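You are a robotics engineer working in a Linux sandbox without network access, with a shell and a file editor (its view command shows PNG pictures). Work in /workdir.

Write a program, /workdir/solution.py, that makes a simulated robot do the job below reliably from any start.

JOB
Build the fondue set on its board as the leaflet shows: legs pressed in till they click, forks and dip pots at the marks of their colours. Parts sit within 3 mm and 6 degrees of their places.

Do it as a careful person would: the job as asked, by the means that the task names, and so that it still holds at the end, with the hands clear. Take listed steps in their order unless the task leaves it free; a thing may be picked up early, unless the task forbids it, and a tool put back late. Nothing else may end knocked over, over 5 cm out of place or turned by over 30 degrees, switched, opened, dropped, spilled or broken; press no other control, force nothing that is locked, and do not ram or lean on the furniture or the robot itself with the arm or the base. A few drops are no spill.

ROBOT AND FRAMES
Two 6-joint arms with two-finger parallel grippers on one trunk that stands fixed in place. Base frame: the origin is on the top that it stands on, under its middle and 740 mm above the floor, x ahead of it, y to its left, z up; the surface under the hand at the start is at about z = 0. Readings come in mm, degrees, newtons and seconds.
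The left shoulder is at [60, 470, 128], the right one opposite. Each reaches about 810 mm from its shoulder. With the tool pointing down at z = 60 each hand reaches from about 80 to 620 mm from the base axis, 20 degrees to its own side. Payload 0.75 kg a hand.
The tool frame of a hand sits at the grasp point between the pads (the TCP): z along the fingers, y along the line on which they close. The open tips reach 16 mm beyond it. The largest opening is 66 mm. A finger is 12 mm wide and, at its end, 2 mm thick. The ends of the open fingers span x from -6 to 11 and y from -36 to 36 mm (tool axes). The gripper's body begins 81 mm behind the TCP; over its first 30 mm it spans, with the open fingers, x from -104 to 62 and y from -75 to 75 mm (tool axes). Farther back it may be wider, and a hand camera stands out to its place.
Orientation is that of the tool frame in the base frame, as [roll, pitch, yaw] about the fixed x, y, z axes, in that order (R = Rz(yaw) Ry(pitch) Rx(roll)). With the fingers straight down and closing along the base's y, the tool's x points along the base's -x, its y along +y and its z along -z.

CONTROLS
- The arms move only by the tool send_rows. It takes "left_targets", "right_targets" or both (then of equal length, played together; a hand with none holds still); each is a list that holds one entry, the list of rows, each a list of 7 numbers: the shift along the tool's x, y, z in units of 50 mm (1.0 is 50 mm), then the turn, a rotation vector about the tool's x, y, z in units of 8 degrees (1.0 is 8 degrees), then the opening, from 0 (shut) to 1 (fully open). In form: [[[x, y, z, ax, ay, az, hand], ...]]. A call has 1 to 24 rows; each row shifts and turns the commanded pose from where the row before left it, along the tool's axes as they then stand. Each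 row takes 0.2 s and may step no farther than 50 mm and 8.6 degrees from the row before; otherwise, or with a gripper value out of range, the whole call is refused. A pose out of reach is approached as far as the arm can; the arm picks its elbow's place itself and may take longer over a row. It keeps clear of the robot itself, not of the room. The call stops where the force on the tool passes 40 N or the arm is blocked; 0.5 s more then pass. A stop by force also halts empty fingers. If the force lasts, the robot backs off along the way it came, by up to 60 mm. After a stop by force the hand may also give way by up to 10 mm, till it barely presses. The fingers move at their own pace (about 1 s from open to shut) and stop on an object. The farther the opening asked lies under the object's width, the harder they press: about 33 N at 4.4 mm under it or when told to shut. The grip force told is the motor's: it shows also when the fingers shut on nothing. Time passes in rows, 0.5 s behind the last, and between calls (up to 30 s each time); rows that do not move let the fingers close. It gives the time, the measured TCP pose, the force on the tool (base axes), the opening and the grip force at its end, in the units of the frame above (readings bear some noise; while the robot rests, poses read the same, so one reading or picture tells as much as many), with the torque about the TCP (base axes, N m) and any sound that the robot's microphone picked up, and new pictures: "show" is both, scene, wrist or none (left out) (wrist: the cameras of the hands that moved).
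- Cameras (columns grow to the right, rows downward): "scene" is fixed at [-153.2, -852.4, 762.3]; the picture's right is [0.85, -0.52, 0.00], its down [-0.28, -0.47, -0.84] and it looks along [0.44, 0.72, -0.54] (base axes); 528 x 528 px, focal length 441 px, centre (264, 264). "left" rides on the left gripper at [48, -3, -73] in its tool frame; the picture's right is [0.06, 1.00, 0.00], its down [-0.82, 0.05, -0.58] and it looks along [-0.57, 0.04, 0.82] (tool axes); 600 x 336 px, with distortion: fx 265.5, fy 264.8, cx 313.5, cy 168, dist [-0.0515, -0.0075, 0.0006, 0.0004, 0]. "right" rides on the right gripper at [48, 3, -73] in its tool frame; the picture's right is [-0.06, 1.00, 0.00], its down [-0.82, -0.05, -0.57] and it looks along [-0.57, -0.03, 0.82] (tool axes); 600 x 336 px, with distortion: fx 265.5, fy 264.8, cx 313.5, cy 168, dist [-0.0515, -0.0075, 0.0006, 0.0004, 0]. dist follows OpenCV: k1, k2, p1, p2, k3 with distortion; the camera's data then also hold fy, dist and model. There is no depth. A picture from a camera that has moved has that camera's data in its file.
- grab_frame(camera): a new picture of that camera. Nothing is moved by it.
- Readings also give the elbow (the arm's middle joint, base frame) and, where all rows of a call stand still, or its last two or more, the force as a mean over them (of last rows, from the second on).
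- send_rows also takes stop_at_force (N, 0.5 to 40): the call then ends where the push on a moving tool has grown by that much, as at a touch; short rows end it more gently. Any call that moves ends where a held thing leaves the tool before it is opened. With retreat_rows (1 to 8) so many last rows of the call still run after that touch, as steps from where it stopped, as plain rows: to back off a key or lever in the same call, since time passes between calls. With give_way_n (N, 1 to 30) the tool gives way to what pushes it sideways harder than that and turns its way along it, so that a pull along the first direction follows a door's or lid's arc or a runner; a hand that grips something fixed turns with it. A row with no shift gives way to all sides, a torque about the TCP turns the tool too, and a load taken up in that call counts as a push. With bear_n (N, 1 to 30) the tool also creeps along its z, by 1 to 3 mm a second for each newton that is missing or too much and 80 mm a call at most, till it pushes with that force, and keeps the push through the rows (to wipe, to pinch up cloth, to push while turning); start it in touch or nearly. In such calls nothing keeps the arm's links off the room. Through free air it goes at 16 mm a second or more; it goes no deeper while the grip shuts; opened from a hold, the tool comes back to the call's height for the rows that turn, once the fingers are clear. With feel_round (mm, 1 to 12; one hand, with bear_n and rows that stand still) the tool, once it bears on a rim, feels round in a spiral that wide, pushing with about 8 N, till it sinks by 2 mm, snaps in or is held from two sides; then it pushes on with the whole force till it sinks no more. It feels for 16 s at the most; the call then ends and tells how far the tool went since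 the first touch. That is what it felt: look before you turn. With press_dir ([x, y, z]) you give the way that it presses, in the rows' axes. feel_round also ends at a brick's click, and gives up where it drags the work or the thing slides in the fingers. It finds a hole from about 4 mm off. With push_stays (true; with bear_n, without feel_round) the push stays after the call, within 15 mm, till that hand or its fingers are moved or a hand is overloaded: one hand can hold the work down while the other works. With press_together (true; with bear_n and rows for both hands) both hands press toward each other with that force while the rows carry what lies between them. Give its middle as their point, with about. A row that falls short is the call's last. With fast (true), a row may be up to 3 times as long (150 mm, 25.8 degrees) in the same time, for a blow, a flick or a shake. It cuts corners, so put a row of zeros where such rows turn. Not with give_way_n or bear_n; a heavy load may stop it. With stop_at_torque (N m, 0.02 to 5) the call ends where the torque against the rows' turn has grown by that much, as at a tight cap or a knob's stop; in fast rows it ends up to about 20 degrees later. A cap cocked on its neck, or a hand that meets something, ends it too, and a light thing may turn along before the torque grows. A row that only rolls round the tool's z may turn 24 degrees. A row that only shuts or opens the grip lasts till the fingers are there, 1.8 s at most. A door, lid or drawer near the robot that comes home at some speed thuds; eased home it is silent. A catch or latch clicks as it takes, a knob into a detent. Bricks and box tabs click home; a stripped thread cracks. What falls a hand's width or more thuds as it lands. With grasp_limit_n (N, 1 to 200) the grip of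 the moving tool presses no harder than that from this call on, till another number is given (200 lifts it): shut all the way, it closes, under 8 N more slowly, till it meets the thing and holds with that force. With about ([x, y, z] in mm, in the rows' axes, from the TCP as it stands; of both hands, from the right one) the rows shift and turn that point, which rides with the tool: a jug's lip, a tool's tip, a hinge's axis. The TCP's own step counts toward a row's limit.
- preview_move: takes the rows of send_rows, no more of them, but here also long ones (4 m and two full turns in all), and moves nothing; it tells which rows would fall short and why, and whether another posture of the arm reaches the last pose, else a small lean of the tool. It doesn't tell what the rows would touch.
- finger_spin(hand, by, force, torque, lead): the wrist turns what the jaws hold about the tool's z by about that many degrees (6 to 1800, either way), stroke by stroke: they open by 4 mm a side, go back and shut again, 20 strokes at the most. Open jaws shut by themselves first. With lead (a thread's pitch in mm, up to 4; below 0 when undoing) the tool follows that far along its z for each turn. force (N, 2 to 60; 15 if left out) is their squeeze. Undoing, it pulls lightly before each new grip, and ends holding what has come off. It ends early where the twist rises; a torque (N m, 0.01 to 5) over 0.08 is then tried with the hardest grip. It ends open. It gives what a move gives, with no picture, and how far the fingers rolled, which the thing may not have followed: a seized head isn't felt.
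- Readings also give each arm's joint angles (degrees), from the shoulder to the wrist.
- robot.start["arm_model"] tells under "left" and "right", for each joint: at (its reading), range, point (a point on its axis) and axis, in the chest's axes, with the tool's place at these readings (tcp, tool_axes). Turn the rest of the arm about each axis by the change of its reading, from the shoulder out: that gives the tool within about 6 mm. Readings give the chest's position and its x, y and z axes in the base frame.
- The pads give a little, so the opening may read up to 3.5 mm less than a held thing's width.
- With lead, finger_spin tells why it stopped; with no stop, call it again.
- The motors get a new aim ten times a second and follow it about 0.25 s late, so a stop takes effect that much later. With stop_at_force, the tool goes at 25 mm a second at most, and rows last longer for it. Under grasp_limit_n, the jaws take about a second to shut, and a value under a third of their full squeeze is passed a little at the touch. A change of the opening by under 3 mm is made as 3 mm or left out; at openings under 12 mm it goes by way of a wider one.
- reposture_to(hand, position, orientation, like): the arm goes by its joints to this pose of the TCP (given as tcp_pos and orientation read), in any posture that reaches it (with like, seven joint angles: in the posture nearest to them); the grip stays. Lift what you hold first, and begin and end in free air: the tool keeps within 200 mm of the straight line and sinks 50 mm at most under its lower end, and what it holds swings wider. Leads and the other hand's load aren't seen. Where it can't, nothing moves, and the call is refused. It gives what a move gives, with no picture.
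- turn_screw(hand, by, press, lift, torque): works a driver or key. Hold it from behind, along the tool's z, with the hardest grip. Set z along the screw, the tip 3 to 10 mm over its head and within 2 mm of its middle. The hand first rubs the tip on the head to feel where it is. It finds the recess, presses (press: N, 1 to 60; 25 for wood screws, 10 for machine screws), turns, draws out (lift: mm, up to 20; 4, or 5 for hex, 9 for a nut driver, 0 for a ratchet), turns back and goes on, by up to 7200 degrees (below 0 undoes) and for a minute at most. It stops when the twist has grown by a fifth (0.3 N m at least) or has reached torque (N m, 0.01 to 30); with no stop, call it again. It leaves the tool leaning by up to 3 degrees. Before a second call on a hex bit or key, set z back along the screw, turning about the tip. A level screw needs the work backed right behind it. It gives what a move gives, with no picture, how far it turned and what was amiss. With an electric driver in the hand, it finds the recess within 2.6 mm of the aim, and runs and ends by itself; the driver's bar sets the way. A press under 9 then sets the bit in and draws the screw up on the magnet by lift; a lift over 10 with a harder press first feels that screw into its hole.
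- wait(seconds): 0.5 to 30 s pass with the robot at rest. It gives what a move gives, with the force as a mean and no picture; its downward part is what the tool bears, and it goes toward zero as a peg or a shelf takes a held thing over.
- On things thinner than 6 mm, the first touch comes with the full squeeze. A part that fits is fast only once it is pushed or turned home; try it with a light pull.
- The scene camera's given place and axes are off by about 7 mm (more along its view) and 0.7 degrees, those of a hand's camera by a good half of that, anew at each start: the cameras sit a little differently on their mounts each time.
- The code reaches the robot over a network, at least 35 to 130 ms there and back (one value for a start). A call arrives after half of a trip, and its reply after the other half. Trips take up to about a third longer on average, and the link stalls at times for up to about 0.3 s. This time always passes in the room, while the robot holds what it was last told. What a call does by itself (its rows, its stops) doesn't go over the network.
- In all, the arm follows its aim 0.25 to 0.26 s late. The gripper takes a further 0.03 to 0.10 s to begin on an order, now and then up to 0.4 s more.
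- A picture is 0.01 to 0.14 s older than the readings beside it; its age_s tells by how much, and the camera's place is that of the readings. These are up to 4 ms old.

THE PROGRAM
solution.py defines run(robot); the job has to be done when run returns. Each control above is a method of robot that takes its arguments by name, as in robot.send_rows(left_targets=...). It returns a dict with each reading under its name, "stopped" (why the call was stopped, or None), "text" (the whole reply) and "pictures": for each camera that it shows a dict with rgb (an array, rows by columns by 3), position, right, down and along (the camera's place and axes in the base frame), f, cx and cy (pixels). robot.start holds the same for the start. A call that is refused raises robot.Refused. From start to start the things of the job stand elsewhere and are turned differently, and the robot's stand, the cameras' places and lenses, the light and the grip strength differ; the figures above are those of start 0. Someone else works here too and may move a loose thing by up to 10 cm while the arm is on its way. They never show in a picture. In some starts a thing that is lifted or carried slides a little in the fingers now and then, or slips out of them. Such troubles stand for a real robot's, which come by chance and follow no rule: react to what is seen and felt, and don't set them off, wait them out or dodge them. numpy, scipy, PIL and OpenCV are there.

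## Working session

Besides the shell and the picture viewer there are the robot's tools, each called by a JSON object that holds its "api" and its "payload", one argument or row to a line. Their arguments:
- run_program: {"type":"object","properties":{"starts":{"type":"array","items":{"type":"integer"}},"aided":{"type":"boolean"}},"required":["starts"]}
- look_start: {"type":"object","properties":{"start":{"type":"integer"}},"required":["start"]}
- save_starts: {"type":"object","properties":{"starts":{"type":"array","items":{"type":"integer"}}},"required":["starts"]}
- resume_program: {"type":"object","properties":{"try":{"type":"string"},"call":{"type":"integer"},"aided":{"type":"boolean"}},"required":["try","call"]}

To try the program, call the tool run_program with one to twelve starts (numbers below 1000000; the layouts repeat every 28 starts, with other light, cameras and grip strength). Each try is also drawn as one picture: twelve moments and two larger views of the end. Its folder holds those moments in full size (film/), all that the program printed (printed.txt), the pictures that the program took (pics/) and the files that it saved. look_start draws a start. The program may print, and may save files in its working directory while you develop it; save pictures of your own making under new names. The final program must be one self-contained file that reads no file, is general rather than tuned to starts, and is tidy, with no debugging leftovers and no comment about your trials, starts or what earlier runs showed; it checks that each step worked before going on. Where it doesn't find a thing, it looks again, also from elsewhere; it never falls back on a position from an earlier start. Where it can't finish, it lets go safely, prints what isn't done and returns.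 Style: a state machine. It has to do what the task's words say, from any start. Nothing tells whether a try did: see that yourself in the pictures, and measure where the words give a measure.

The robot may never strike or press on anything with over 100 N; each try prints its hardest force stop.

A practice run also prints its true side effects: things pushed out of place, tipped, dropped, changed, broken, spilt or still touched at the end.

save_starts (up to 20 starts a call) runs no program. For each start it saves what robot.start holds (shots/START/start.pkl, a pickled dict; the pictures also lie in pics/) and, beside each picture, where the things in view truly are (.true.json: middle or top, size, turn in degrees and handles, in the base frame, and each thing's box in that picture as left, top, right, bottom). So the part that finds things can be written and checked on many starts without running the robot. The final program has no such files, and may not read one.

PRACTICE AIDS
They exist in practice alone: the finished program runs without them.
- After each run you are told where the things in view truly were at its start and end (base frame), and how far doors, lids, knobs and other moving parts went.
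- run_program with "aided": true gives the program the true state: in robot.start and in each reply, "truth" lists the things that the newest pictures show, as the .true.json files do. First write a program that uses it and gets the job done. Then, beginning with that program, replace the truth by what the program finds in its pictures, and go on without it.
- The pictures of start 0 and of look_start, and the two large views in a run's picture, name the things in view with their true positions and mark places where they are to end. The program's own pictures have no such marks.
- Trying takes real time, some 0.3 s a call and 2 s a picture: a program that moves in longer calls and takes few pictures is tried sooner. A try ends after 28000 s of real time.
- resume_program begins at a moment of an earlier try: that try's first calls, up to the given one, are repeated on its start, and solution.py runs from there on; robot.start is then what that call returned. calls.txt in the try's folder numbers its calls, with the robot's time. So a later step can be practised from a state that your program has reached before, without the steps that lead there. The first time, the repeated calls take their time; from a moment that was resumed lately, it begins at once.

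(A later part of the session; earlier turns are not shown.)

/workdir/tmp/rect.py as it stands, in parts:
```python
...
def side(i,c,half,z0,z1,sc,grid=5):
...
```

```bash
cd /workdir && cat src/20_vision.py && cat tmp/bal.py && ls runs | tail -8 && ls shots
```

```text
# ---------------------------------------------------------------- pictures

TABLE_RGB = np.array([112.0, 128.0, 142.0])

# A pixel has a tone where every row (r, g, b, constant) gives more than zero.
TONES = {
    "red": [(1, -1.7, 0, -5), (0, 1, -.62, 6), (0, -.62, 1, 14)],
    "yellow": [(0, 1, -2, -5), (-.62, 1, 0, 0), (1, -1, 0, 0)],
    "green": [(-1.25, 1, 0, -6), (0, 1, -1.15, -6)],
    "blue": [(0, -1.3, 1, -5), (-1.05, 1, 0, 0)],
    "purple": [(0, -1.3, 1, -5), (1, -1.05, 0, -3)],
    "white": [(0, 0, 1, -125), (-.78, 0, 1, 0), (1, 0, -1, 4)],
    "cream": [(0, 0, 1, -60), (-.58, 0, 1, 0), (1, 0, -1, 0)],
    "brass": [(0, 1, -2.2, 0), (-.52, 1, 0, 0), (1, -1.1, 0, -10)],
    "black": [(0, -1, 0, 120), (-.72, 0, 1, 3), (1, 0, -.93, 2), (.58, -1, .58, 3)],
}

# The mix of r, g and b that falls off outwards across an edge; None takes any change.
CONTRASTS = {
    "red": (.7, -.7, -.2), "yellow": (0, .6, -.8), "green": (-.7, .7, 0), "blue": (-.7, 0, .7),
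    "purple": (0, -.8, .6), "white": (0, 0, 1), "brass": (.3, .3, -.9),
    "dark": (-.6, -.6, -.3), "bright": (.6, .6, .3),
}


class View:
    """One picture, balanced on the table's colour, with the pose of its camera."""

    def __init__(self, picture, eye, gains):
        self.eye = eye
        self.focal = np.array([picture["f"], picture.get("fy", picture["f"])])
        self.centre = np.array([picture["cx"], picture["cy"]])
        self.lens = picture.get("dist", np.zeros(5))
        rgb = cv2.GaussianBlur(np.asarray(picture["rgb"], np.float32), (0, 0), 0.7)
        self.gains = balance(rgb, gains)
        self.rgb = rgb * self.gains.astype(np.float32)
        self.hidden = np.zeros(rgb.shape[:2], np.uint8)
        self.tones = {}

    def project(self, points):
        local = (np.asarray(points, float) - self.eye[:3, 3]) @ self.eye[:3, :3]
        depth = np.maximum(local[..., 2], 1e-3)
        x, y = np.clip(local[..., 0] / depth, -50, 50), np.clip(local[..., 1] / depth, -50, 50)
        r2 = np.minimum(x * x + y * y, 2.5)
        k1, k2, p1, p2, k3 = self.lens
        scale = 1 + r2 * (k1 + r2 * (k2 + r2 * k3)) + 2 * (p1 * y + p2 * x) * (r2 < 2.5)
        return np.stack([x * scale + p2 * r2, y * scale + p1 * r2], -1) * self.focal + self.centre

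    def depth(self, points):
        return (np.asarray(points, float) - self.eye[:3, 3]) @ self.eye[:3, 2]

    def tone(self, name):
        if name not in self.tones:
            rows = np.array(TONES[name], np.float32)
            plain = ((self.rgb @ rows[:, :3].T + rows[:, 3]).min(-1) > 0).astype(np.uint8)
            self.tones[name] = cv2.dilate(plain, np.ones((3, 3), np.uint8))
        return self.tones[name]

    def cover(self, hulls, margin=3):
        """A mask of the pixels that lie behind the fingers or in any of the convex hulls."""
        mask = np.zeros_like(self.hidden)
        for hull in hulls:
            ahead = hull[self.depth(hull) > 10]
            if len(ahead) > 2:
                cv2.fillConvexPoly(mask, cv2.convexHull(self.project(ahead).round().astype(np.int32)), 1)
        return cv2.dilate(mask, np.ones((2 * margin + 1,) * 2, np.uint8)) | self.hidden


def sample(image, pixels, outside=0):
    pixels = pixels.astype(np.float32)
    return cv2.remap(image, pixels[..., 0], pixels[..., 1], cv2.INTER_LINEAR, borderValue=outside)


def balance(rgb, gains):
    """Channel gains that give the table its usual colour; the old ones if too little of it shows."""
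    red, green, blue = np.moveaxis(rgb[::3, ::3], -1, 0) + 1
    table = ((blue > 1.08 * red) & (blue < 1.65 * red) & (green > 55)
             & (abs(green / np.sqrt(red * blue) - 1.02) < 0.06))
    if table.mean() < 0.08:
        return gains
    return TABLE_RGB / np.median(rgb[::3, ::3][table], 0)


# ---------------------------------------------------------------- fitting outlines to pictures

@dataclass
class Edge:
    """A piece of outline. `shape` gives its points, tangents and outward directions for an eye."""
    shape: object
    contrast: str = None
    frame: np.ndarray = field(default_factory=pose)

    def trace(self, eye):
        points, along, out = self.shape(apply(inverse(self.frame), eye))
        return apply(self.frame, points), along @ self.frame[:3, :3].T, out @ self.frame[:3, :3].T


def rim(radius, z, contrast=None, side=0, hollow=False):
    """A level circle; `side` keeps only its arc that is far from (+1) or near to (-1) the eye."""
    out = polar(np.linspace(0, 2 * np.pi, int(np.clip(2.2 * radius, 24, 140)), endpoint=False))
    points = z * EZ + radius * out

    def shape(eye):
        rays = points - eye
        keep = side * (rays * out).sum(1) >= 0.05 * abs(side) * norm(rays, axis=1)
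        return points[keep], np.cross(EZ, out)[keep], (-out if hollow else out)[keep]
    return Edge(shape, contrast)


def flanks(r0, z0, r1, z1, contrast=None):
    """The two straight outlines of an upright cone."""
    share = np.linspace(0, 1, int(np.clip((z1 - z0) / 2.5, 3, 20)))

    def shape(eye):
        cosine = (r0 + (eye[2] - z0) * (r1 - r0) / (z1 - z0)) / max(norm(eye[:2]), 1e-6)
        if abs(cosine) > 0.9:
            return np.zeros((3, 0, 3))
        out = np.repeat(polar(np.arctan2(eye[1], eye[0]) + np.arccos(cosine) * np.array([1, -1])), len(share), 0)
        along = (r1 - r0) * out + (z1 - z0) * EZ
        return z0 * EZ + r0 * out + np.tile(share, 2)[:, None] * along, along / (z1 - z0), out
    return Edge(shape, contrast)


def border(start, end, out, contrast=None):
    """A straight edge; `out` points away from the face that it bounds."""
    along = np.subtract(end, start)
    points = np.linspace(start, end, int(np.clip(norm(along) / 4, 6, 24)))
    return Edge(lambda eye: (points, 0 * points + along / norm(along), 0 * points + out), contrast)


def carried(items, frame):
    """Copies of edges or solids, taken along by a frame."""
    return [replace(item, frame=frame @ item.frame) for item in items]


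@dataclass
class Fit:
    frame: np.ndarray
    covariance: np.ndarray
    shown: int      # how many points of the outline should be in view
    matched: int
    score: float

    @property
    def share(self):
        return self.matched / max(self.shown, 1)

    @property
    def good(self):
        return self.matched >= 18 and self.share > 0.45


def find_edges(view, mask, edges, frame, window, floor):
    """Looks across the expected outline. Gives the model points that the picture should show,
    their normals in the picture, the pixels found and whether each was found at all."""
    traces = [edge.trace(apply(inverse(frame), view.eye[:3, 3])) for edge in edges]
    points, along, out = (np.vstack([trace[k] for trace in traces]) for k in range(3))
    if not len(points):
        return points, np.zeros((0, 2)), np.zeros((0, 2)), np.zeros(0, bool)
    mix = np.repeat([CONTRASTS.get(edge.contrast, (0, 0, 0)) for edge in edges], [len(t[0]) for t in traces], 0)
    pixels = view.project(apply(frame, points))
    tangent = view.project(apply(frame, points + 0.1 * along)) - pixels
    normal = tangent[:, ::-1] * (1, -1) / (norm(tangent, axis=1)[:, None] + 1e-9)
    normal *= np.sign(((view.project(apply(frame, points + 0.1 * out)) - pixels) * normal).sum(1))[:, None]
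    steps = np.arange(-window - 1.5, window + 1.6, 0.5)
    grid = pixels[:, None] + normal[:, None] * steps[:, None]
    colours = sample(view.rgb, grid)
    change = colours[:, :-4] - colours[:, 4:]
    strength = np.where(mix.any(1)[:, None], (change * mix[:, None]).sum(-1), norm(change, axis=-1))
    blocked = sample(mask, grid, 1) > 0
    blocked = blocked[:, :-4] | blocked[:, 4:]
    before, middle, after = strength[:, :-2], strength[:, 1:-1], strength[:, 2:]
    peaks = (middle > before) & (middle >= after) & (middle > 9) & ~blocked[:, 1:-1]
    offsets = steps[3:-3] + 0.25 * (before - after) / np.minimum(before - 2 * middle + after, -1e-6)
    best = np.where(peaks, np.sqrt(abs(middle)) / (1 + (offsets / window) ** 2), 0).argmax(1)
    rows = np.arange(len(points))
    world = apply(frame, points)
    shown = ~blocked[:, blocked.shape[1] // 2] & (view.depth(world) > 30) & (world[:, 2] > floor)
    found = pixels + normal * offsets[rows, best][:, None]
    return points[shown], normal[shown], found[shown], peaks[rows, best][shown]


def fit_outline(sights, guess, prior, pivot=None, windows=(9, 6, 4, 2.5, 2), floor=-np.inf):
    """The pose that best matches the (view, mask, edges) sights, given a Gaussian prior on its
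    twist about the pivot. What lies under the floor is taken as hidden."""
    pivot = pose(guess[:3, 3] if pivot is None else pivot)
    anchor, twist, weight = inverse(pivot) @ guess, np.zeros(6), np.linalg.inv(prior)
    for window in windows:
        seen = [(sight[0], *find_edges(*sight, nudged(pivot, twist) @ anchor, window, floor)) for sight in sights]
        for _ in range(4):
            moved = nudged(pivot, twist)
            misses, slopes = [], []
            for view, points, normal, found, hit in seen:
                world = apply(moved @ anchor, points[hit])
                across = ((view.project(world + np.vstack([0 * EX, 0.01 * np.eye(3)])[:, None]) - found[hit])
                          * normal[hit]).sum(-1)
                slope = (across[1:] - across[0]).T / 0.01
                misses.append(across[0])
                slopes.append(np.hstack([slope, np.cross(world - moved[:3, 3], slope)]))
            miss, slope = np.concatenate(misses), np.vstack(slopes)
            trust = 1 / (1 + (miss / (0.3 * window)) ** 2) ** 2 / max(0.25 * window, 0.7) ** 2
            information = weight + slope.T @ (slope * trust[:, None])
            twist = twist - np.linalg.solve(information, weight @ twist + slope.T @ (miss * trust))
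    return Fit(nudged(pivot, twist) @ anchor, np.linalg.inv(information), sum(len(entry[1]) for entry in seen),
               int((abs(miss) < 1.2).sum()), np.exp(-miss ** 2 / 2).sum())


# ---------------------------------------------------------------- searching by colours

@dataclass
class Sign:
    """Points of a thing that show a tone or, if it isn't `wanted`, don't."""
    points: np.ndarray
    tone: str
    wanted: bool = True


def circles(z, *radii, count=10):
    return np.vstack([z * EZ + polar(2 * np.pi * (np.arange(count) + k / 2) / count, radius)
                      for k, radius in enumerate(radii)])


def places_around(centre, reach, step, yaws=(0,)):
    """Rows of x, y and yaw on a grid."""
    axes = [middle + np.arange(-half, half + step / 2, step) for middle, half in zip(centre, np.ones(2) * reach)]
    return np.stack(np.meshgrid(*axes, yaws), -1).reshape(-1, 3)


def agreement(sign, sights, places, z=0.0):
    """For each place, the share of the sign's visible points that look as they should."""
    cos, sin = np.cos(places[:, 2:]), np.sin(places[:, 2:])
    x, y, height = sign.points.T
    points = np.stack([places[:, :1] + cos * x - sin * y, places[:, 1:2] + sin * x + cos * y, 0 * cos + height + z], -1)
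    right, shown = np.zeros((2, len(places)))
    for view, mask in sights:
        column, row = np.moveaxis(view.project(points).round().astype(int), -1, 0)
        visible = (column >= 0) & (column < mask.shape[1]) & (row >= 0) & (row < mask.shape[0])
        column, row = column * visible, row * visible
        weight = visible * (mask[row, column] == 0) * np.minimum(1, (350 / np.maximum(view.depth(points), 1)) ** 2)
        right += (weight * (view.tone(sign.tone)[row, column] == sign.wanted)).mean(1)
        shown += weight.mean(1)
    return right / np.maximum(shown, 0.3)


def best_places(signs, sights, places, z=0.0, count=1, apart=30):
    """The (score, frame) pairs of the places where all signs hold best."""
    score = np.ones(len(places))
    for sign in signs:
        batches = np.array_split(places, len(places) // 4000 + 1)
        score *= 0.1 + 0.9 * np.concatenate([agreement(sign, sights, batch, z) for batch in batches])
        keep = np.argsort(-score)[:max(3000, len(score) // 12)]
        score, places = score[keep], places[keep]
    found = []
    while len(places) and len(found) < count:
        near = norm(places[:, :2] - places[0, :2], axis=1) < apart
        peak = near & (score >= 0.9 * score[0]) & (abs(wrap(places[:, 2] - places[0, 2])) < 0.3)
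        yaw = places[0, 2] + wrap(places[peak, 2] - places[0, 2]).mean()
        found.append((score[0] ** (1 / len(signs)), upright(*places[peak, :2].mean(0), z, yaw)))
        score, places = score[~near], places[~near]
    return found
import sys;sys.path.insert(0,'/workdir/dev')
from lib import *
def share(rgb):
    red,green,blue=np.moveaxis(rgb[::3,::3],-1,0)+1
    return ((blue>1.08*red)&(blue<1.65*red)&(green>55)&(abs(green/np.sqrt(red*blue)-1.02)<0.06)).mean()
for side in('left','right'):
    g=np.ones(3)
    for f in sorted(glob.glob(f'runs/033_start213/pics/*_{side}.png'))[1:15]:
        rgb=cv2.GaussianBlur(cv2.imread(f)[...,::-1].astype(np.float32),(0,0),.7);g=balance(rgb,g);print(f[-13:-4],f'{share(rgb):.2f}',g,end=' | ')
    print()
im=cv2.imread('runs/033_start213/pics/073_left.png')[::-1,::-1,::-1]
print('table',[im[y-4:y+4,x-4:x+4].reshape(-1,3).mean(0).round() for x,y in((280,130),(120,280),(450,310))],'wall',im[20:40,280:320].reshape(-1,3).mean(0).round())
033_start208
033_start209
033_start210
033_start211
033_start212
033_start213
033_start214
033_start215
0
1
10
11
12
13
14
15
16
17
18
19
2
20
21
22
23
24
25
26
27
28
29
3
4
5
6
7
8
9
```

```bash
cd /workdir; wc -l src/*.py; grep -n "balance\|gains" src/*.py
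```

```text
  143 src/10_geom.py
  262 src/20_vision.py
  277 src/30_models.py
  302 src/40_arm.py
  227 src/50_plan.py
  166 src/60_scene.py
  498 src/70_job.py
 1875 total
src/10_geom.py:5:Each arm is calibrated against the marks on the board with its own hand camera.
src/20_vision.py:29:    """One picture, balanced on the table's colour, with the pose of its camera."""
src/20_vision.py:31:    def __init__(self, picture, eye, gains):
src/20_vision.py:37:        self.gains = balance(rgb, gains)
src/20_vision.py:38:        self.rgb = rgb * self.gains.astype(np.float32)
src/20_vision.py:76:def balance(rgb, gains):
src/20_vision.py:77:    """Channel gains that give the table its usual colour; the old ones if too little of it shows."""
src/20_vision.py:82:        return gains
src/40_arm.py:33:        self.opening, self.gains = FULL_GAP, np.ones(3)
src/40_arm.py:187:        view = View(picture, self.tool @ self.mount, self.gains)
src/40_arm.py:188:        self.gains = view.gains
```

{"api": "save_starts", "payload": {
  "starts": [1000,1001,1002,1003,1004,1005,1006,1007,1008,1009,1010,1011,1012,1013,1014,1015,1016,1017,1018,1019]
}}

```text
shots/1000: start.pkl, pics/000_scene.true.json, pics/000_right.true.json, pics/000_left.true.json
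shots/1001: start.pkl, pics/000_scene.true.json, pics/000_right.true.json, pics/000_left.true.json
shots/1002: start.pkl, pics/000_scene.true.json, pics/000_right.true.json, pics/000_left.true.json
shots/1003: start.pkl, pics/000_scene.true.json, pics/000_right.true.json, pics/000_left.true.json
shots/1004: start.pkl, pics/000_scene.true.json, pics/000_right.true.json, pics/000_left.true.json
shots/1005: start.pkl, pics/000_scene.true.json, pics/000_right.true.json, pics/000_left.true.json
shots/1006: start.pkl, pics/000_scene.true.json, pics/000_right.true.json, pics/000_left.true.json
shots/1007: start.pkl, pics/000_scene.true.json, pics/000_right.true.json, pics/000_left.true.json
shots/1008: start.pkl, pics/000_scene.true.json, pics/000_right.true.json, pics/000_left.true.json
shots/1009: start.pkl, pics/000_scene.true.json, pics/000_right.true.json, pics/000_left.true.json
shots/1010: start.pkl, pics/000_scene.true.json, pics/000_right.true.json, pics/000_left.true.json
shots/1011: start.pkl, pics/000_scene.true.json, pics/000_right.true.json, pics/000_left.true.json
shots/1012: start.pkl, pics/000_scene.true.json, pics/000_right.true.json, pics/000_left.true.json
shots/1013: start.pkl, pics/000_scene.true.json, pics/000_right.true.json, pics/000_left.true.json
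shots/1014: start.pkl, pics/000_scene.true.json, pics/000_right.true.json, pics/000_left.true.json
shots/1015: start.pkl, pics/000_scene.true.json, pics/000_right.true.json, pics/000_left.true.json
shots/1016: start.pkl, pics/000_scene.true.json, pics/000_right.true.json, pics/000_left.true.json
shots/1017: start.pkl, pics/000_scene.true.json, pics/000_right.true.json, pics/000_left.true.json
shots/1018: start.pkl, pics/000_scene.true.json, pics/000_right.true.json, pics/000_left.true.json
shots/1019: start.pkl, pics/000_scene.true.json, pics/000_right.true.json, pics/000_left.true.json
```

```bash
cd /workdir && sed -n 170,215p src/40_arm.py && cat src/60_scene.py
```

```text
                break
            astray[2] = 0
            self.steer(self.aim - 3 * jacobian[2] / STIFFNESS - 0.5 * np.linalg.solve(jacobian, astray))
        self.steer(resting)
        self.lesson = 0

    def grip(self, opening):
        if opening != self.opening:
            self.opening = float(opening)
            self.send([np.zeros(6)] * 3)

    def look(self):
        """Takes a picture. The camera's pose that comes with it is the finest reading of the joints."""
        picture = self.robot.grab_frame(camera=self.side)["pictures"][self.side]
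        eye = self.told_eye(picture)
        self.told_changes.append(twist_between(self.told_mount, inverse(forward(self.q)[0]) @ eye))
        self.q = backward(eye @ inverse(nudged(self.told_mount, np.median(self.told_changes, 0))))
        view = View(picture, self.tool @ self.mount, self.gains)
        self.gains = view.gains
        view.hidden = view.cover([apply(self.tool, hull) for hull in finger_hulls(self.gap)], 3)
        trace("look", self, view=view, pic=picture)  #D
        return view

    def correct(self, view, solids):
        """Takes up what the board, if it is in view, tells about the joints' present errors."""
        kept = np.exp(-norm(self.q - self.looked_from) / 0.7)
        self.drift, self.looked_from = kept * self.drift, self.q.copy()
        self.doubt = kept ** 2 * self.doubt + np.diag((1 - kept ** 2) * JOINT_DRIFT ** 2 + JOINT_NOISE ** 2)
        view.eye, jacobian, tool = self.tool @ self.mount, self.jacobian(), self.tool
        prior = jacobian @ self.doubt @ jacobian.T + spread(0.1, 0.1, 0.1, 0.02, 0.02, 0.02)
        fit = fit_outline(board_sights(view, solids), pose(), prior, tool[:3, 3], (6, 4, 2.5, 2))
        trace("correct", self, view=view, fit=fit, tool=tool)  #D
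        if fit.matched > 15 and fit.share > 0.45:
            gain = self.doubt @ jacobian.T @ np.linalg.inv(prior)
            self.drift += gain @ twist_between(tool, inverse(fit.frame) @ tool)
            self.doubt -= gain @ (prior - fit.covariance) @ gain.T
            view.eye = self.tool @ self.mount


def rows_between(start, end):
    """Rows that take the commanded pose from one set of joint angles to the next."""
    before, after = forward(start)[0], forward(end)[0]
    step = twist_between(pose(), inverse(before) @ after)
    if norm(step[:3]) < 48 and norm(step[3:]) < rad(8.4):
        return [step]
    return rows_between(start, (start + end) / 2) + rows_between((start + end) / 2, end)


# ---------------------------------------------------------------- what stands where

STANDING = spread(6, 6, 0.7, 0.7, 0.7, 5)
NEARBY = spread(6, 6, 1.2, 0.1, 0.1, 3)
CLOSE_BY = spread(1.2, 1.2, 1.2, 0.05, 0.05, 0.3)
LEVEL = spread(3, 3, 0.3, 0.2, 0.2, 3)
ASKEW = spread(3, 3, 3, 3, 3, 3)
STUCK = spread(3, 3, 6, 0.2, 0.2, 3)
SWIVELLED = spread(0.5, 0.5, 0.5, 0.2, 0.2, 3)
TABLE_PLACES = places_around((0, 0), (372, 900), 6)


class Scene:
    """The fixtures and the parts, as far as they have been seen."""

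    def __init__(self):
        self.parts = parts_in_order()
        self.fixtures, self.surroundings = {"board": BOARD}, []

    def solids(self, without=None):
        groups = [*self.fixtures.values(), *(part.solids for part in self.parts if part is not without)]
        return [solid for group in groups for solid in group]

    def obstacles(self, without=None):
        return self.solids(without) + self.surroundings

    def mask(self, view, frame, kind, without):
        """Hides what may stand between the camera and a part at this frame."""
        middle, eye = apply(frame, kind.pinch[1] * EZ), view.eye[:3, 3]
        rays = np.linspace(middle, eye, 30)[1:].T
        reach = kind.solids[0].half[0] + 25
        lowest = apply(frame, kind.shows_from * EZ)[2]
        before = [solid for solid in self.solids(without) if solid is not BOARD[0] and solid.top > lowest + 2
                  and solid.distance(rays).min() < reach and solid.distance(eye) < norm(middle - eye)]
        return view.cover([solid.surface(20) for solid in before], 2)

    def fit(self, part, views, guess, prior=STANDING, pivot=None, windows=(12, 9, 6, 4, 2.5, 2)):
        sights = [(view, self.mask(view, guess, part.kind, part), part.kind.edges) for view in views]
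        fit = fit_outline(sights, guess, prior, pivot, windows, floor_under(guess))
        trace("fit", None, part=part.name, views=views, masks=[s[1] for s in sights], guess=guess, fit=fit)  #D
        return fit

    def resting(self, part, views, frame):
        """Fits a part as resting level at the frame's height, unless it clearly doesn't."""
        other, snug = (self.fit(part, views, frame, prior) for prior in (STUCK if part.kind.hangs else ASKEW, LEVEL))
        return snug if snug.score > 0.78 * other.score else other

    def sights(self, views):
        return [(view, view.cover([BOARD[1].surface(40)], 0)) for view in views]

    def heights(self, part, places):
        """The top of whatever the part would stand on at each place."""
        heights = np.zeros(len(places))
        for solid in self.obstacles(part):
            distances = solid.distance(np.c_[places[:, :2], np.full(len(places), solid.frame[2, 3])].T)
            heights = np.maximum(heights, solid.top * (distances < 0.4 * part.kind.solids[0].half[0]))
        return heights

    def confirm(self, part, views, candidates):
        """The frame of the part if its outline shows at one of the (score, frame) candidates."""
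        found, sights = [], self.sights(views)
        for score, guess in candidates:
            middle = apply(guess, part.kind.pinch[1] * EZ)
            showing = [view for view, mask in sights if shows(view, view.hidden if part.kind.hangs else mask, middle)]
            near = sorted(showing, key=lambda view: norm(view.eye[:3, 3] - middle))[:3]
            if score > 0.5 and near:
                frame = upright(*self.fit(part, near, guess).frame[:2, 3], guess[2, 3])
                if part.kind is RING:
                    frame = frame @ upright(0, 0, 0, ring_yaw(near, frame))
                if part.kind is POT:
                    frame = handle_search(views, frame)[1]
                fit = (self.resting(part, near, frame) if part.handled
                       else self.fit(part, near, frame, windows=(5, 4, 2.5, 2)))
                trace("cand", None, part=part.name, score=score, fit=fit)  #D
                if fit.matched > 25 and fit.share > 0.45:
                    found.append((score * fit.share, fit.frame if part.handled else level(fit.frame, guess[2, 3])))
        return max(found, key=lambda entry: entry[0])[1] if found else None

    def find_leaflet(self, views):
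        places = places_around((250, 50), (130, 250), 10, rad(np.arange(-36, 37, 3)))
        score, frame = best_places(LEAFLET_SIGNS, self.sights(views), places)[0]
        trace("leaflet", None, score=score, frame=frame)  #D
        if score > 0.7:
            self.fixtures["leaflet"] = carried(LEAFLET, frame)

    def find_rack(self, views):
        """Finds the rack by the forks that are still in it, and with it all that it holds."""
        sights = self.sights(views)
        stock = [part for part in self.parts if part.in_rack]
        forks = [part for part in stock if part.kind is not LEG]
        if len(forks) < 2:
            return
        signs = [replace(sign, points=apply(part.stored, sign.points)) for part in forks for sign in part.kind.signs]
        edges = [edge for part in forks for edge in carried(part.kind.edges, part.stored)]
        places = places_around((0, 560), (300, 360), 8, rad(np.arange(-84, 85, 6)))
        score, frame = best_places(signs, sights, places)[0]
        near = [(view, mask, edges) for view, mask in sights if shows(view, mask, frame[:3, 3] + 150 * EZ)]
        if score > 0.55 and near:
            fit = fit_outline(near, frame, spread(6, 6, 1, 0.3, 0.3, 4))
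            trace("rack", None, score=score, fit=fit)  #D
            if fit.share > 0.35:
                self.fixtures["rack"] = carried(RACK, level(fit.frame, 0))
                for part in stock:
                    part.frame = level(fit.frame, 0) @ part.stored

    def find_on_table(self, part, views):
        on_stand = part.kind is RING and not part.handled
        places = TABLE_PLACES[self.heights(part, TABLE_PLACES) <= RING_STAND_TOP * on_stand]
        candidates = best_places(part.kind.signs, self.sights(views), places, RING_STAND_TOP * on_stand, 3)
        part.frame = self.confirm(part, views, candidates)
        if on_stand and part.frame is not None:
            self.fixtures["stand"] = carried(RING_STAND, level(part.frame, 0))

    def find_near(self, part, views, last):
        """Looks for a part at its last place, in its seat, and on whatever there is around."""
        candidates = [(1, level(frame)) for frame in [last] + [part.seat] * part.handled]
        if not part.kind.hangs and part.kind is not LEG_PIN:
            places = places_around(last[:2, 3], 180, 4)
            heights = self.heights(part, places)
            for z in np.unique(heights[heights < 170]):
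                candidates += best_places(part.kind.signs, self.sights(views), places[heights == z], z, 3)
        part.frame = self.confirm(part, views, candidates)
        if part.frame is None and part.in_rack:
            self.find_rack(views)

    def find_all(self, views):
        """Looks for whatever is still missing. Tells whether all has been found."""
        if "leaflet" not in self.fixtures:
            self.find_leaflet(views)
        if any(part.in_rack and part.frame is None for part in self.parts):
            self.find_rack(views)
        for part in sorted(self.parts, key=lambda part: part.kind is BURNER):
            if part.frame is None and part.stored is None:
                self.find_on_table(part, views)
        return "leaflet" in self.fixtures and all(part.frame is not None for part in self.parts)


def floor_under(frame):
    """The height under which a part is hidden in the board."""
    return BOARD_TOP if BOARD[0].distance((*frame[:2, 3], 1))[0] == 0 else -np.inf


def shows(view, mask, point):
    return view.depth(point) > 40 and sample(mask, view.project(point[None, None]), 1)[0, 0] == 0


def handle_search(views, frame):
    """Whether the pot's handle shows clearly, by its colour or its outline, and the frame turned its way."""
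    sights = [(view, view.cover([apply(frame, POT.solids[0].surface())], 1)) for view in views]
    places = places_around(frame[:2, 3], 0, 1, rad(np.arange(0, 360, 2)))
    score, turned = best_places(HANDLE_SIGNS, sights, places, frame[2, 3])[0]
    outline = fit_outline([(*sight, POT.edges[3:]) for sight in sights], turned, SWIVELLED, windows=(6, 4, 2.5, 2))
    trace("handle", None, score=score, outline=outline.score, turned=turned, view=views[-1])  #D
    return score > 0.8 or score > 0.45 and outline.score > 16, turned


def ring_yaw(views, frame):
    """The turn at which the ring's three holes differ most from the band round them."""
    def contrast(view, yaw):
        holes = apply(upright(*frame[:3, 3], yaw), np.c_[SOCKETS, np.full(3, 6.0)])[:, None]
        inner, outer = (view.project(holes + circles(0, radius, count=8)) for radius in (1.8, 6.5))
        change = norm(sample(view.rgb, inner) - np.median(sample(view.rgb, outer), 1)[:, None], axis=-1).mean(1)
        return np.minimum(change, 30) @ (sample(view.hidden, outer, 1).max(1) == 0)
    return max(rad(np.arange(-60, 60, 2)), key=lambda yaw: sum(contrast(view, yaw) for view in views))
```

{"api": "save_starts", "payload": {
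  "starts": [1020,1021,1022,1023,1024,1025,1026,1027,1028,1029,1030,1031,1032,1033,1034,1035,1036,1037,1038,1039]
}}

```text
shots/1020: start.pkl, pics/000_scene.true.json, pics/000_right.true.json, pics/000_left.true.json
shots/1021: start.pkl, pics/000_scene.true.json, pics/000_right.true.json, pics/000_left.true.json
shots/1022: start.pkl, pics/000_scene.true.json, pics/000_right.true.json, pics/000_left.true.json
shots/1023: start.pkl, pics/000_scene.true.json, pics/000_right.true.json, pics/000_left.true.json
shots/1024: start.pkl, pics/000_scene.true.json, pics/000_right.true.json, pics/000_left.true.json
shots/1025: start.pkl, pics/000_scene.true.json, pics/000_right.true.json, pics/000_left.true.json
shots/1026: start.pkl, pics/000_scene.true.json, pics/000_right.true.json, pics/000_left.true.json
shots/1027: start.pkl, pics/000_scene.true.json, pics/000_right.true.json, pics/000_left.true.json
shots/1028: start.pkl, pics/000_scene.true.json, pics/000_right.true.json, pics/000_left.true.json
shots/1029: start.pkl, pics/000_scene.true.json, pics/000_right.true.json, pics/000_left.true.json
shots/1030: start.pkl, pics/000_scene.true.json, pics/000_right.true.json, pics/000_left.true.json
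shots/1031: start.pkl, pics/000_scene.true.json, pics/000_right.true.json, pics/000_left.true.json
shots/1032: start.pkl, pics/000_scene.true.json, pics/000_right.true.json, pics/000_left.true.json
shots/1033: start.pkl, pics/000_scene.true.json, pics/000_right.true.json, pics/000_left.true.json
shots/1034: start.pkl, pics/000_scene.true.json, pics/000_right.true.json, pics/000_left.true.json
shots/1035: start.pkl, pics/000_scene.true.json, pics/000_right.true.json, pics/000_left.true.json
shots/1036: start.pkl, pics/000_scene.true.json, pics/000_right.true.json, pics/000_left.true.json
shots/1037: start.pkl, pics/000_scene.true.json, pics/000_right.true.json, pics/000_left.true.json
shots/1038: start.pkl, pics/000_scene.true.json, pics/000_right.true.json, pics/000_left.true.json
shots/1039: start.pkl, pics/000_scene.true.json, pics/000_right.true.json, pics/000_left.true.json
```

{"api": "save_starts", "payload": {
  "starts": [1040,1041,1042,1043,1044,1045,1046,1047,1048,1049,1050,1051,1052,1053,1054,1055,1056,1057,1058,213]
}}

```text
shots/1040: start.pkl, pics/000_scene.true.json, pics/000_right.true.json, pics/000_left.true.json
shots/1041: start.pkl, pics/000_scene.true.json, pics/000_right.true.json, pics/000_left.true.json
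shots/1042: start.pkl, pics/000_scene.true.json, pics/000_right.true.json, pics/000_left.true.json
shots/1043: start.pkl, pics/000_scene.true.json, pics/000_right.true.json, pics/000_left.true.json
shots/1044: start.pkl, pics/000_scene.true.json, pics/000_right.true.json, pics/000_left.true.json
shots/1045: start.pkl, pics/000_scene.true.json, pics/000_right.true.json, pics/000_left.true.json
shots/1046: start.pkl, pics/000_scene.true.json, pics/000_right.true.json, pics/000_left.true.json
shots/1047: start.pkl, pics/000_scene.true.json, pics/000_right.true.json, pics/000_left.true.json
shots/1048: start.pkl, pics/000_scene.true.json, pics/000_right.true.json, pics/000_left.true.json
shots/1049: start.pkl, pics/000_scene.true.json, pics/000_right.true.json, pics/000_left.true.json
shots/1050: start.pkl, pics/000_scene.true.json, pics/000_right.true.json, pics/000_left.true.json
shots/1051: start.pkl, pics/000_scene.true.json, pics/000_right.true.json, pics/000_left.true.json
shots/1052: start.pkl, pics/000_scene.true.json, pics/000_right.true.json, pics/000_left.true.json
shots/1053: start.pkl, pics/000_scene.true.json, pics/000_right.true.json, pics/000_left.true.json
shots/1054: start.pkl, pics/000_scene.true.json, pics/000_right.true.json, pics/000_left.true.json
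shots/1055: start.pkl, pics/000_scene.true.json, pics/000_right.true.json, pics/000_left.true.json
shots/1056: start.pkl, pics/000_scene.true.json, pics/000_right.true.json, pics/000_left.true.json
shots/1057: start.pkl, pics/000_scene.true.json, pics/000_right.true.json, pics/000_left.true.json
shots/1058: start.pkl, pics/000_scene.true.json, pics/000_right.true.json, pics/000_left.true.json
shots/213: start.pkl, pics/000_scene.true.json, pics/000_right.true.json, pics/000_left.true.json
```

```bash
cd /workdir && export OMP_NUM_THREADS=1 OPENBLAS_NUM_THREADS=1 && cat > tmp/m1.py <<'E'
import cv2,numpy as np,glob,os
starts=sorted(int(s) for s in os.listdir('shots'))
ims=[]
for s in [x for x in starts if x>=213]:
    for side in('left','right'):
        im=cv2.imread(f'shots/{s}/pics/000_{side}.png');im=cv2.resize(im,(150,84),interpolation=cv2.INTER_AREA)
        cv2.putText(im,f'{s}{side[0]}',(2,12),0,.4,(0,0,255),1);ims.append(im)
rows=[np.hstack(ims[i:i+10]) for i in range(0,120,10)]
cv2.imwrite('tmp/a.png',np.vstack(rows))
E
python3 tmp/m1.py; sed -n 1,130p src/70_job.py
```

```text
# ---------------------------------------------------------------- the job

SURVEY_ROUNDS = [[(75, 250, 0), (40, 300, 0), (5, 300, 0), (-30, 260, 0)],
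                 [(-25, 380, 10), (5, 400, 0), (35, 400, -30), (65, 380, 25)],
                 [(80, 180, 10), (30, 180, 0), (-30, 180, -30), (-10, 400, 70)]]
FIRST_LOOKS = [(25, 260, 55), (50, 330, 25), (15, 300, 85), (0, 260, 80), (60, 380, 10)]
UNKNOWN_ROOM = [box(-400, 400, -900, 900, 0, 180), box(130, 400, -900, 900, 0, 300)]
MOST_FAILURES, MOST_MOVES, MOST_STOPS, MOST_INSPECTIONS = 7, 12, 20, 3
# How a part may lie in the fingers, in level axes that face as the tool does.
GRIPPED = spread(0.3, 0.6, 0.7, 0.8, 0.2, 2)
UNMOVED = spread(0.05, 0.1, 0.05, 0.1, 0.05, 0.3)
SLID = spread(0.6, 0.3, 1.2, 0.8, 0.3, 3)
SWUNG = spread(0.3, 0.3, 1.2, 2.5, 2.5, 3)
SIGHTED = spread(1, 1, 1, 0.5, 2, 0.1)
SLIDES = (0, 1.5, 3, 5, 7.5, 10.5, 14, -1.5, -3, -7)    # mm downwards
SWINGS = (0, -3, 3, -7, 7)                              # degrees
# Where a part is tried after it has jammed on the rim: forwards and sideways, in steps of three times its play.
FEELERS = [(0, 0), (0, 0), (1, 0), (-1, 0), (0, 1), (0, -1), (2, 0), (-2, 0),
           (1.5, 1), (-1.5, -1), (1.5, -1), (-1.5, 1)]


class State(Enum):
    CALIBRATE = auto()
    SURVEY = auto()
    CHOOSE = auto()
    SEARCH = auto()
    PLAN = auto()
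    APPROACH = auto()
    GRASP = auto()
    LIFT = auto()
    CARRY = auto()
    ALIGN = auto()
    LOWER = auto()
    SIGHT = auto()
    PRESS = auto()
    RELEASE = auto()
    VERIFY = auto()
    INSPECT = auto()
    RECOVER = auto()
    FINISH = auto()


class Job:
    """The state machine. Each state is the method of its name and returns the next state."""

    def __init__(self, robot):
        self.robot = robot
        self.arms = [Arm(robot, "left"), Arm(robot, "right")]
        self.scene = Scene()
        self.views = []
        self.part = self.transfer = None
        self.held = None    # the part's frame in the tool's, while it is gripped
        self.stops = self.inspections = 0

    def run(self, state=State.CALIBRATE):
        while state is not None:
            trace("state", None, state=state, job=self)  #D
            try:
                state = getattr(self, state.name.lower())()
            except (Halted, self.robot.Refused) as reason:
                print(f"Stopped in {state.name}: {reason}")
                trace("halt", None, reason=str(reason))  #D
                state = None if state is State.FINISH else State.RECOVER

    # ------------------------------------------------------------ helpers

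    @property
    def arm(self):
        return self.transfer.arm

    @property
    def load(self):
        """Points on the held part, in the tool's frame."""
        return apply(self.held, np.vstack([solid.surface() for solid in self.part.kind.solids]))

    def other(self, arm):
        return self.arms[arm is self.arms[0]]

    def nearest(self, frame):
        """The arm nearest to a frame, with the other one out of its way."""
        arm = min(self.arms, key=lambda arm: norm((arm.base - frame)[:2, 3]))
        self.park(self.other(arm))
        return arm

    def look(self, arm):
        view = arm.look()
        arm.correct(view, self.scene.solids())
        return view

    def views_from(self, arm, stations):
        """Takes a picture at each of these joint angles that the arm gets to."""
        for q in stations:
            with suppress(OutOfReach):
                self.travel(arm, q)
                arm.grip(FULL_GAP)
                yield self.look(arm)

    def travel(self, arm, goal):
        loaded = self.held is not None and arm is self.arm
        solids = self.scene.obstacles(self.part if loaded else None) + self.other(arm).solids
        corners = plan_path(arm, goal, max(arm.gap, arm.opening), solids, self.load if loaded else None)
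        if corners is None:
            raise OutOfReach("no free way")
        arm.sweep(corners)

    def park(self, arm):
        home = overlook(arm, -10, 230)
        if abs(arm.q - home).max() > 0.2:
            self.travel(arm, home)

    def observe(self):
        """Looks at the part where it should stand, and fits it in all pictures since the arm came."""
        part, view = self.part, self.look(self.arm)
        prior = ASKEW if part.kind is LEG_PIN or tilt_of(part.frame) > 0.01 else NEARBY
        alone = self.scene.fit(part, [view], part.frame, prior)
        self.views.append(view)
        guess = shifted(part.frame, (alone.frame - part.frame)[:3, 3] * (1, 1, 0))
        return alone.good and self.scene.fit(part, self.views, guess, prior, windows=(6, 4, 2.5, 2))

    def observe_held(self, just_gripped=False, touching=False):
        """Looks at the part between the fingers, and notes how it lies there. A fork, whose long stem is
        out of sight, is taken to swing only where it touches something."""
        arm, part = self.arm, self.part
        if not self.holding():
            raise Halted(f"the {part.name} isn't in the fingers")
        view = arm.look()
        part.frame = arm.tool @ self.held
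        arm.correct(view, self.scene.solids())
```

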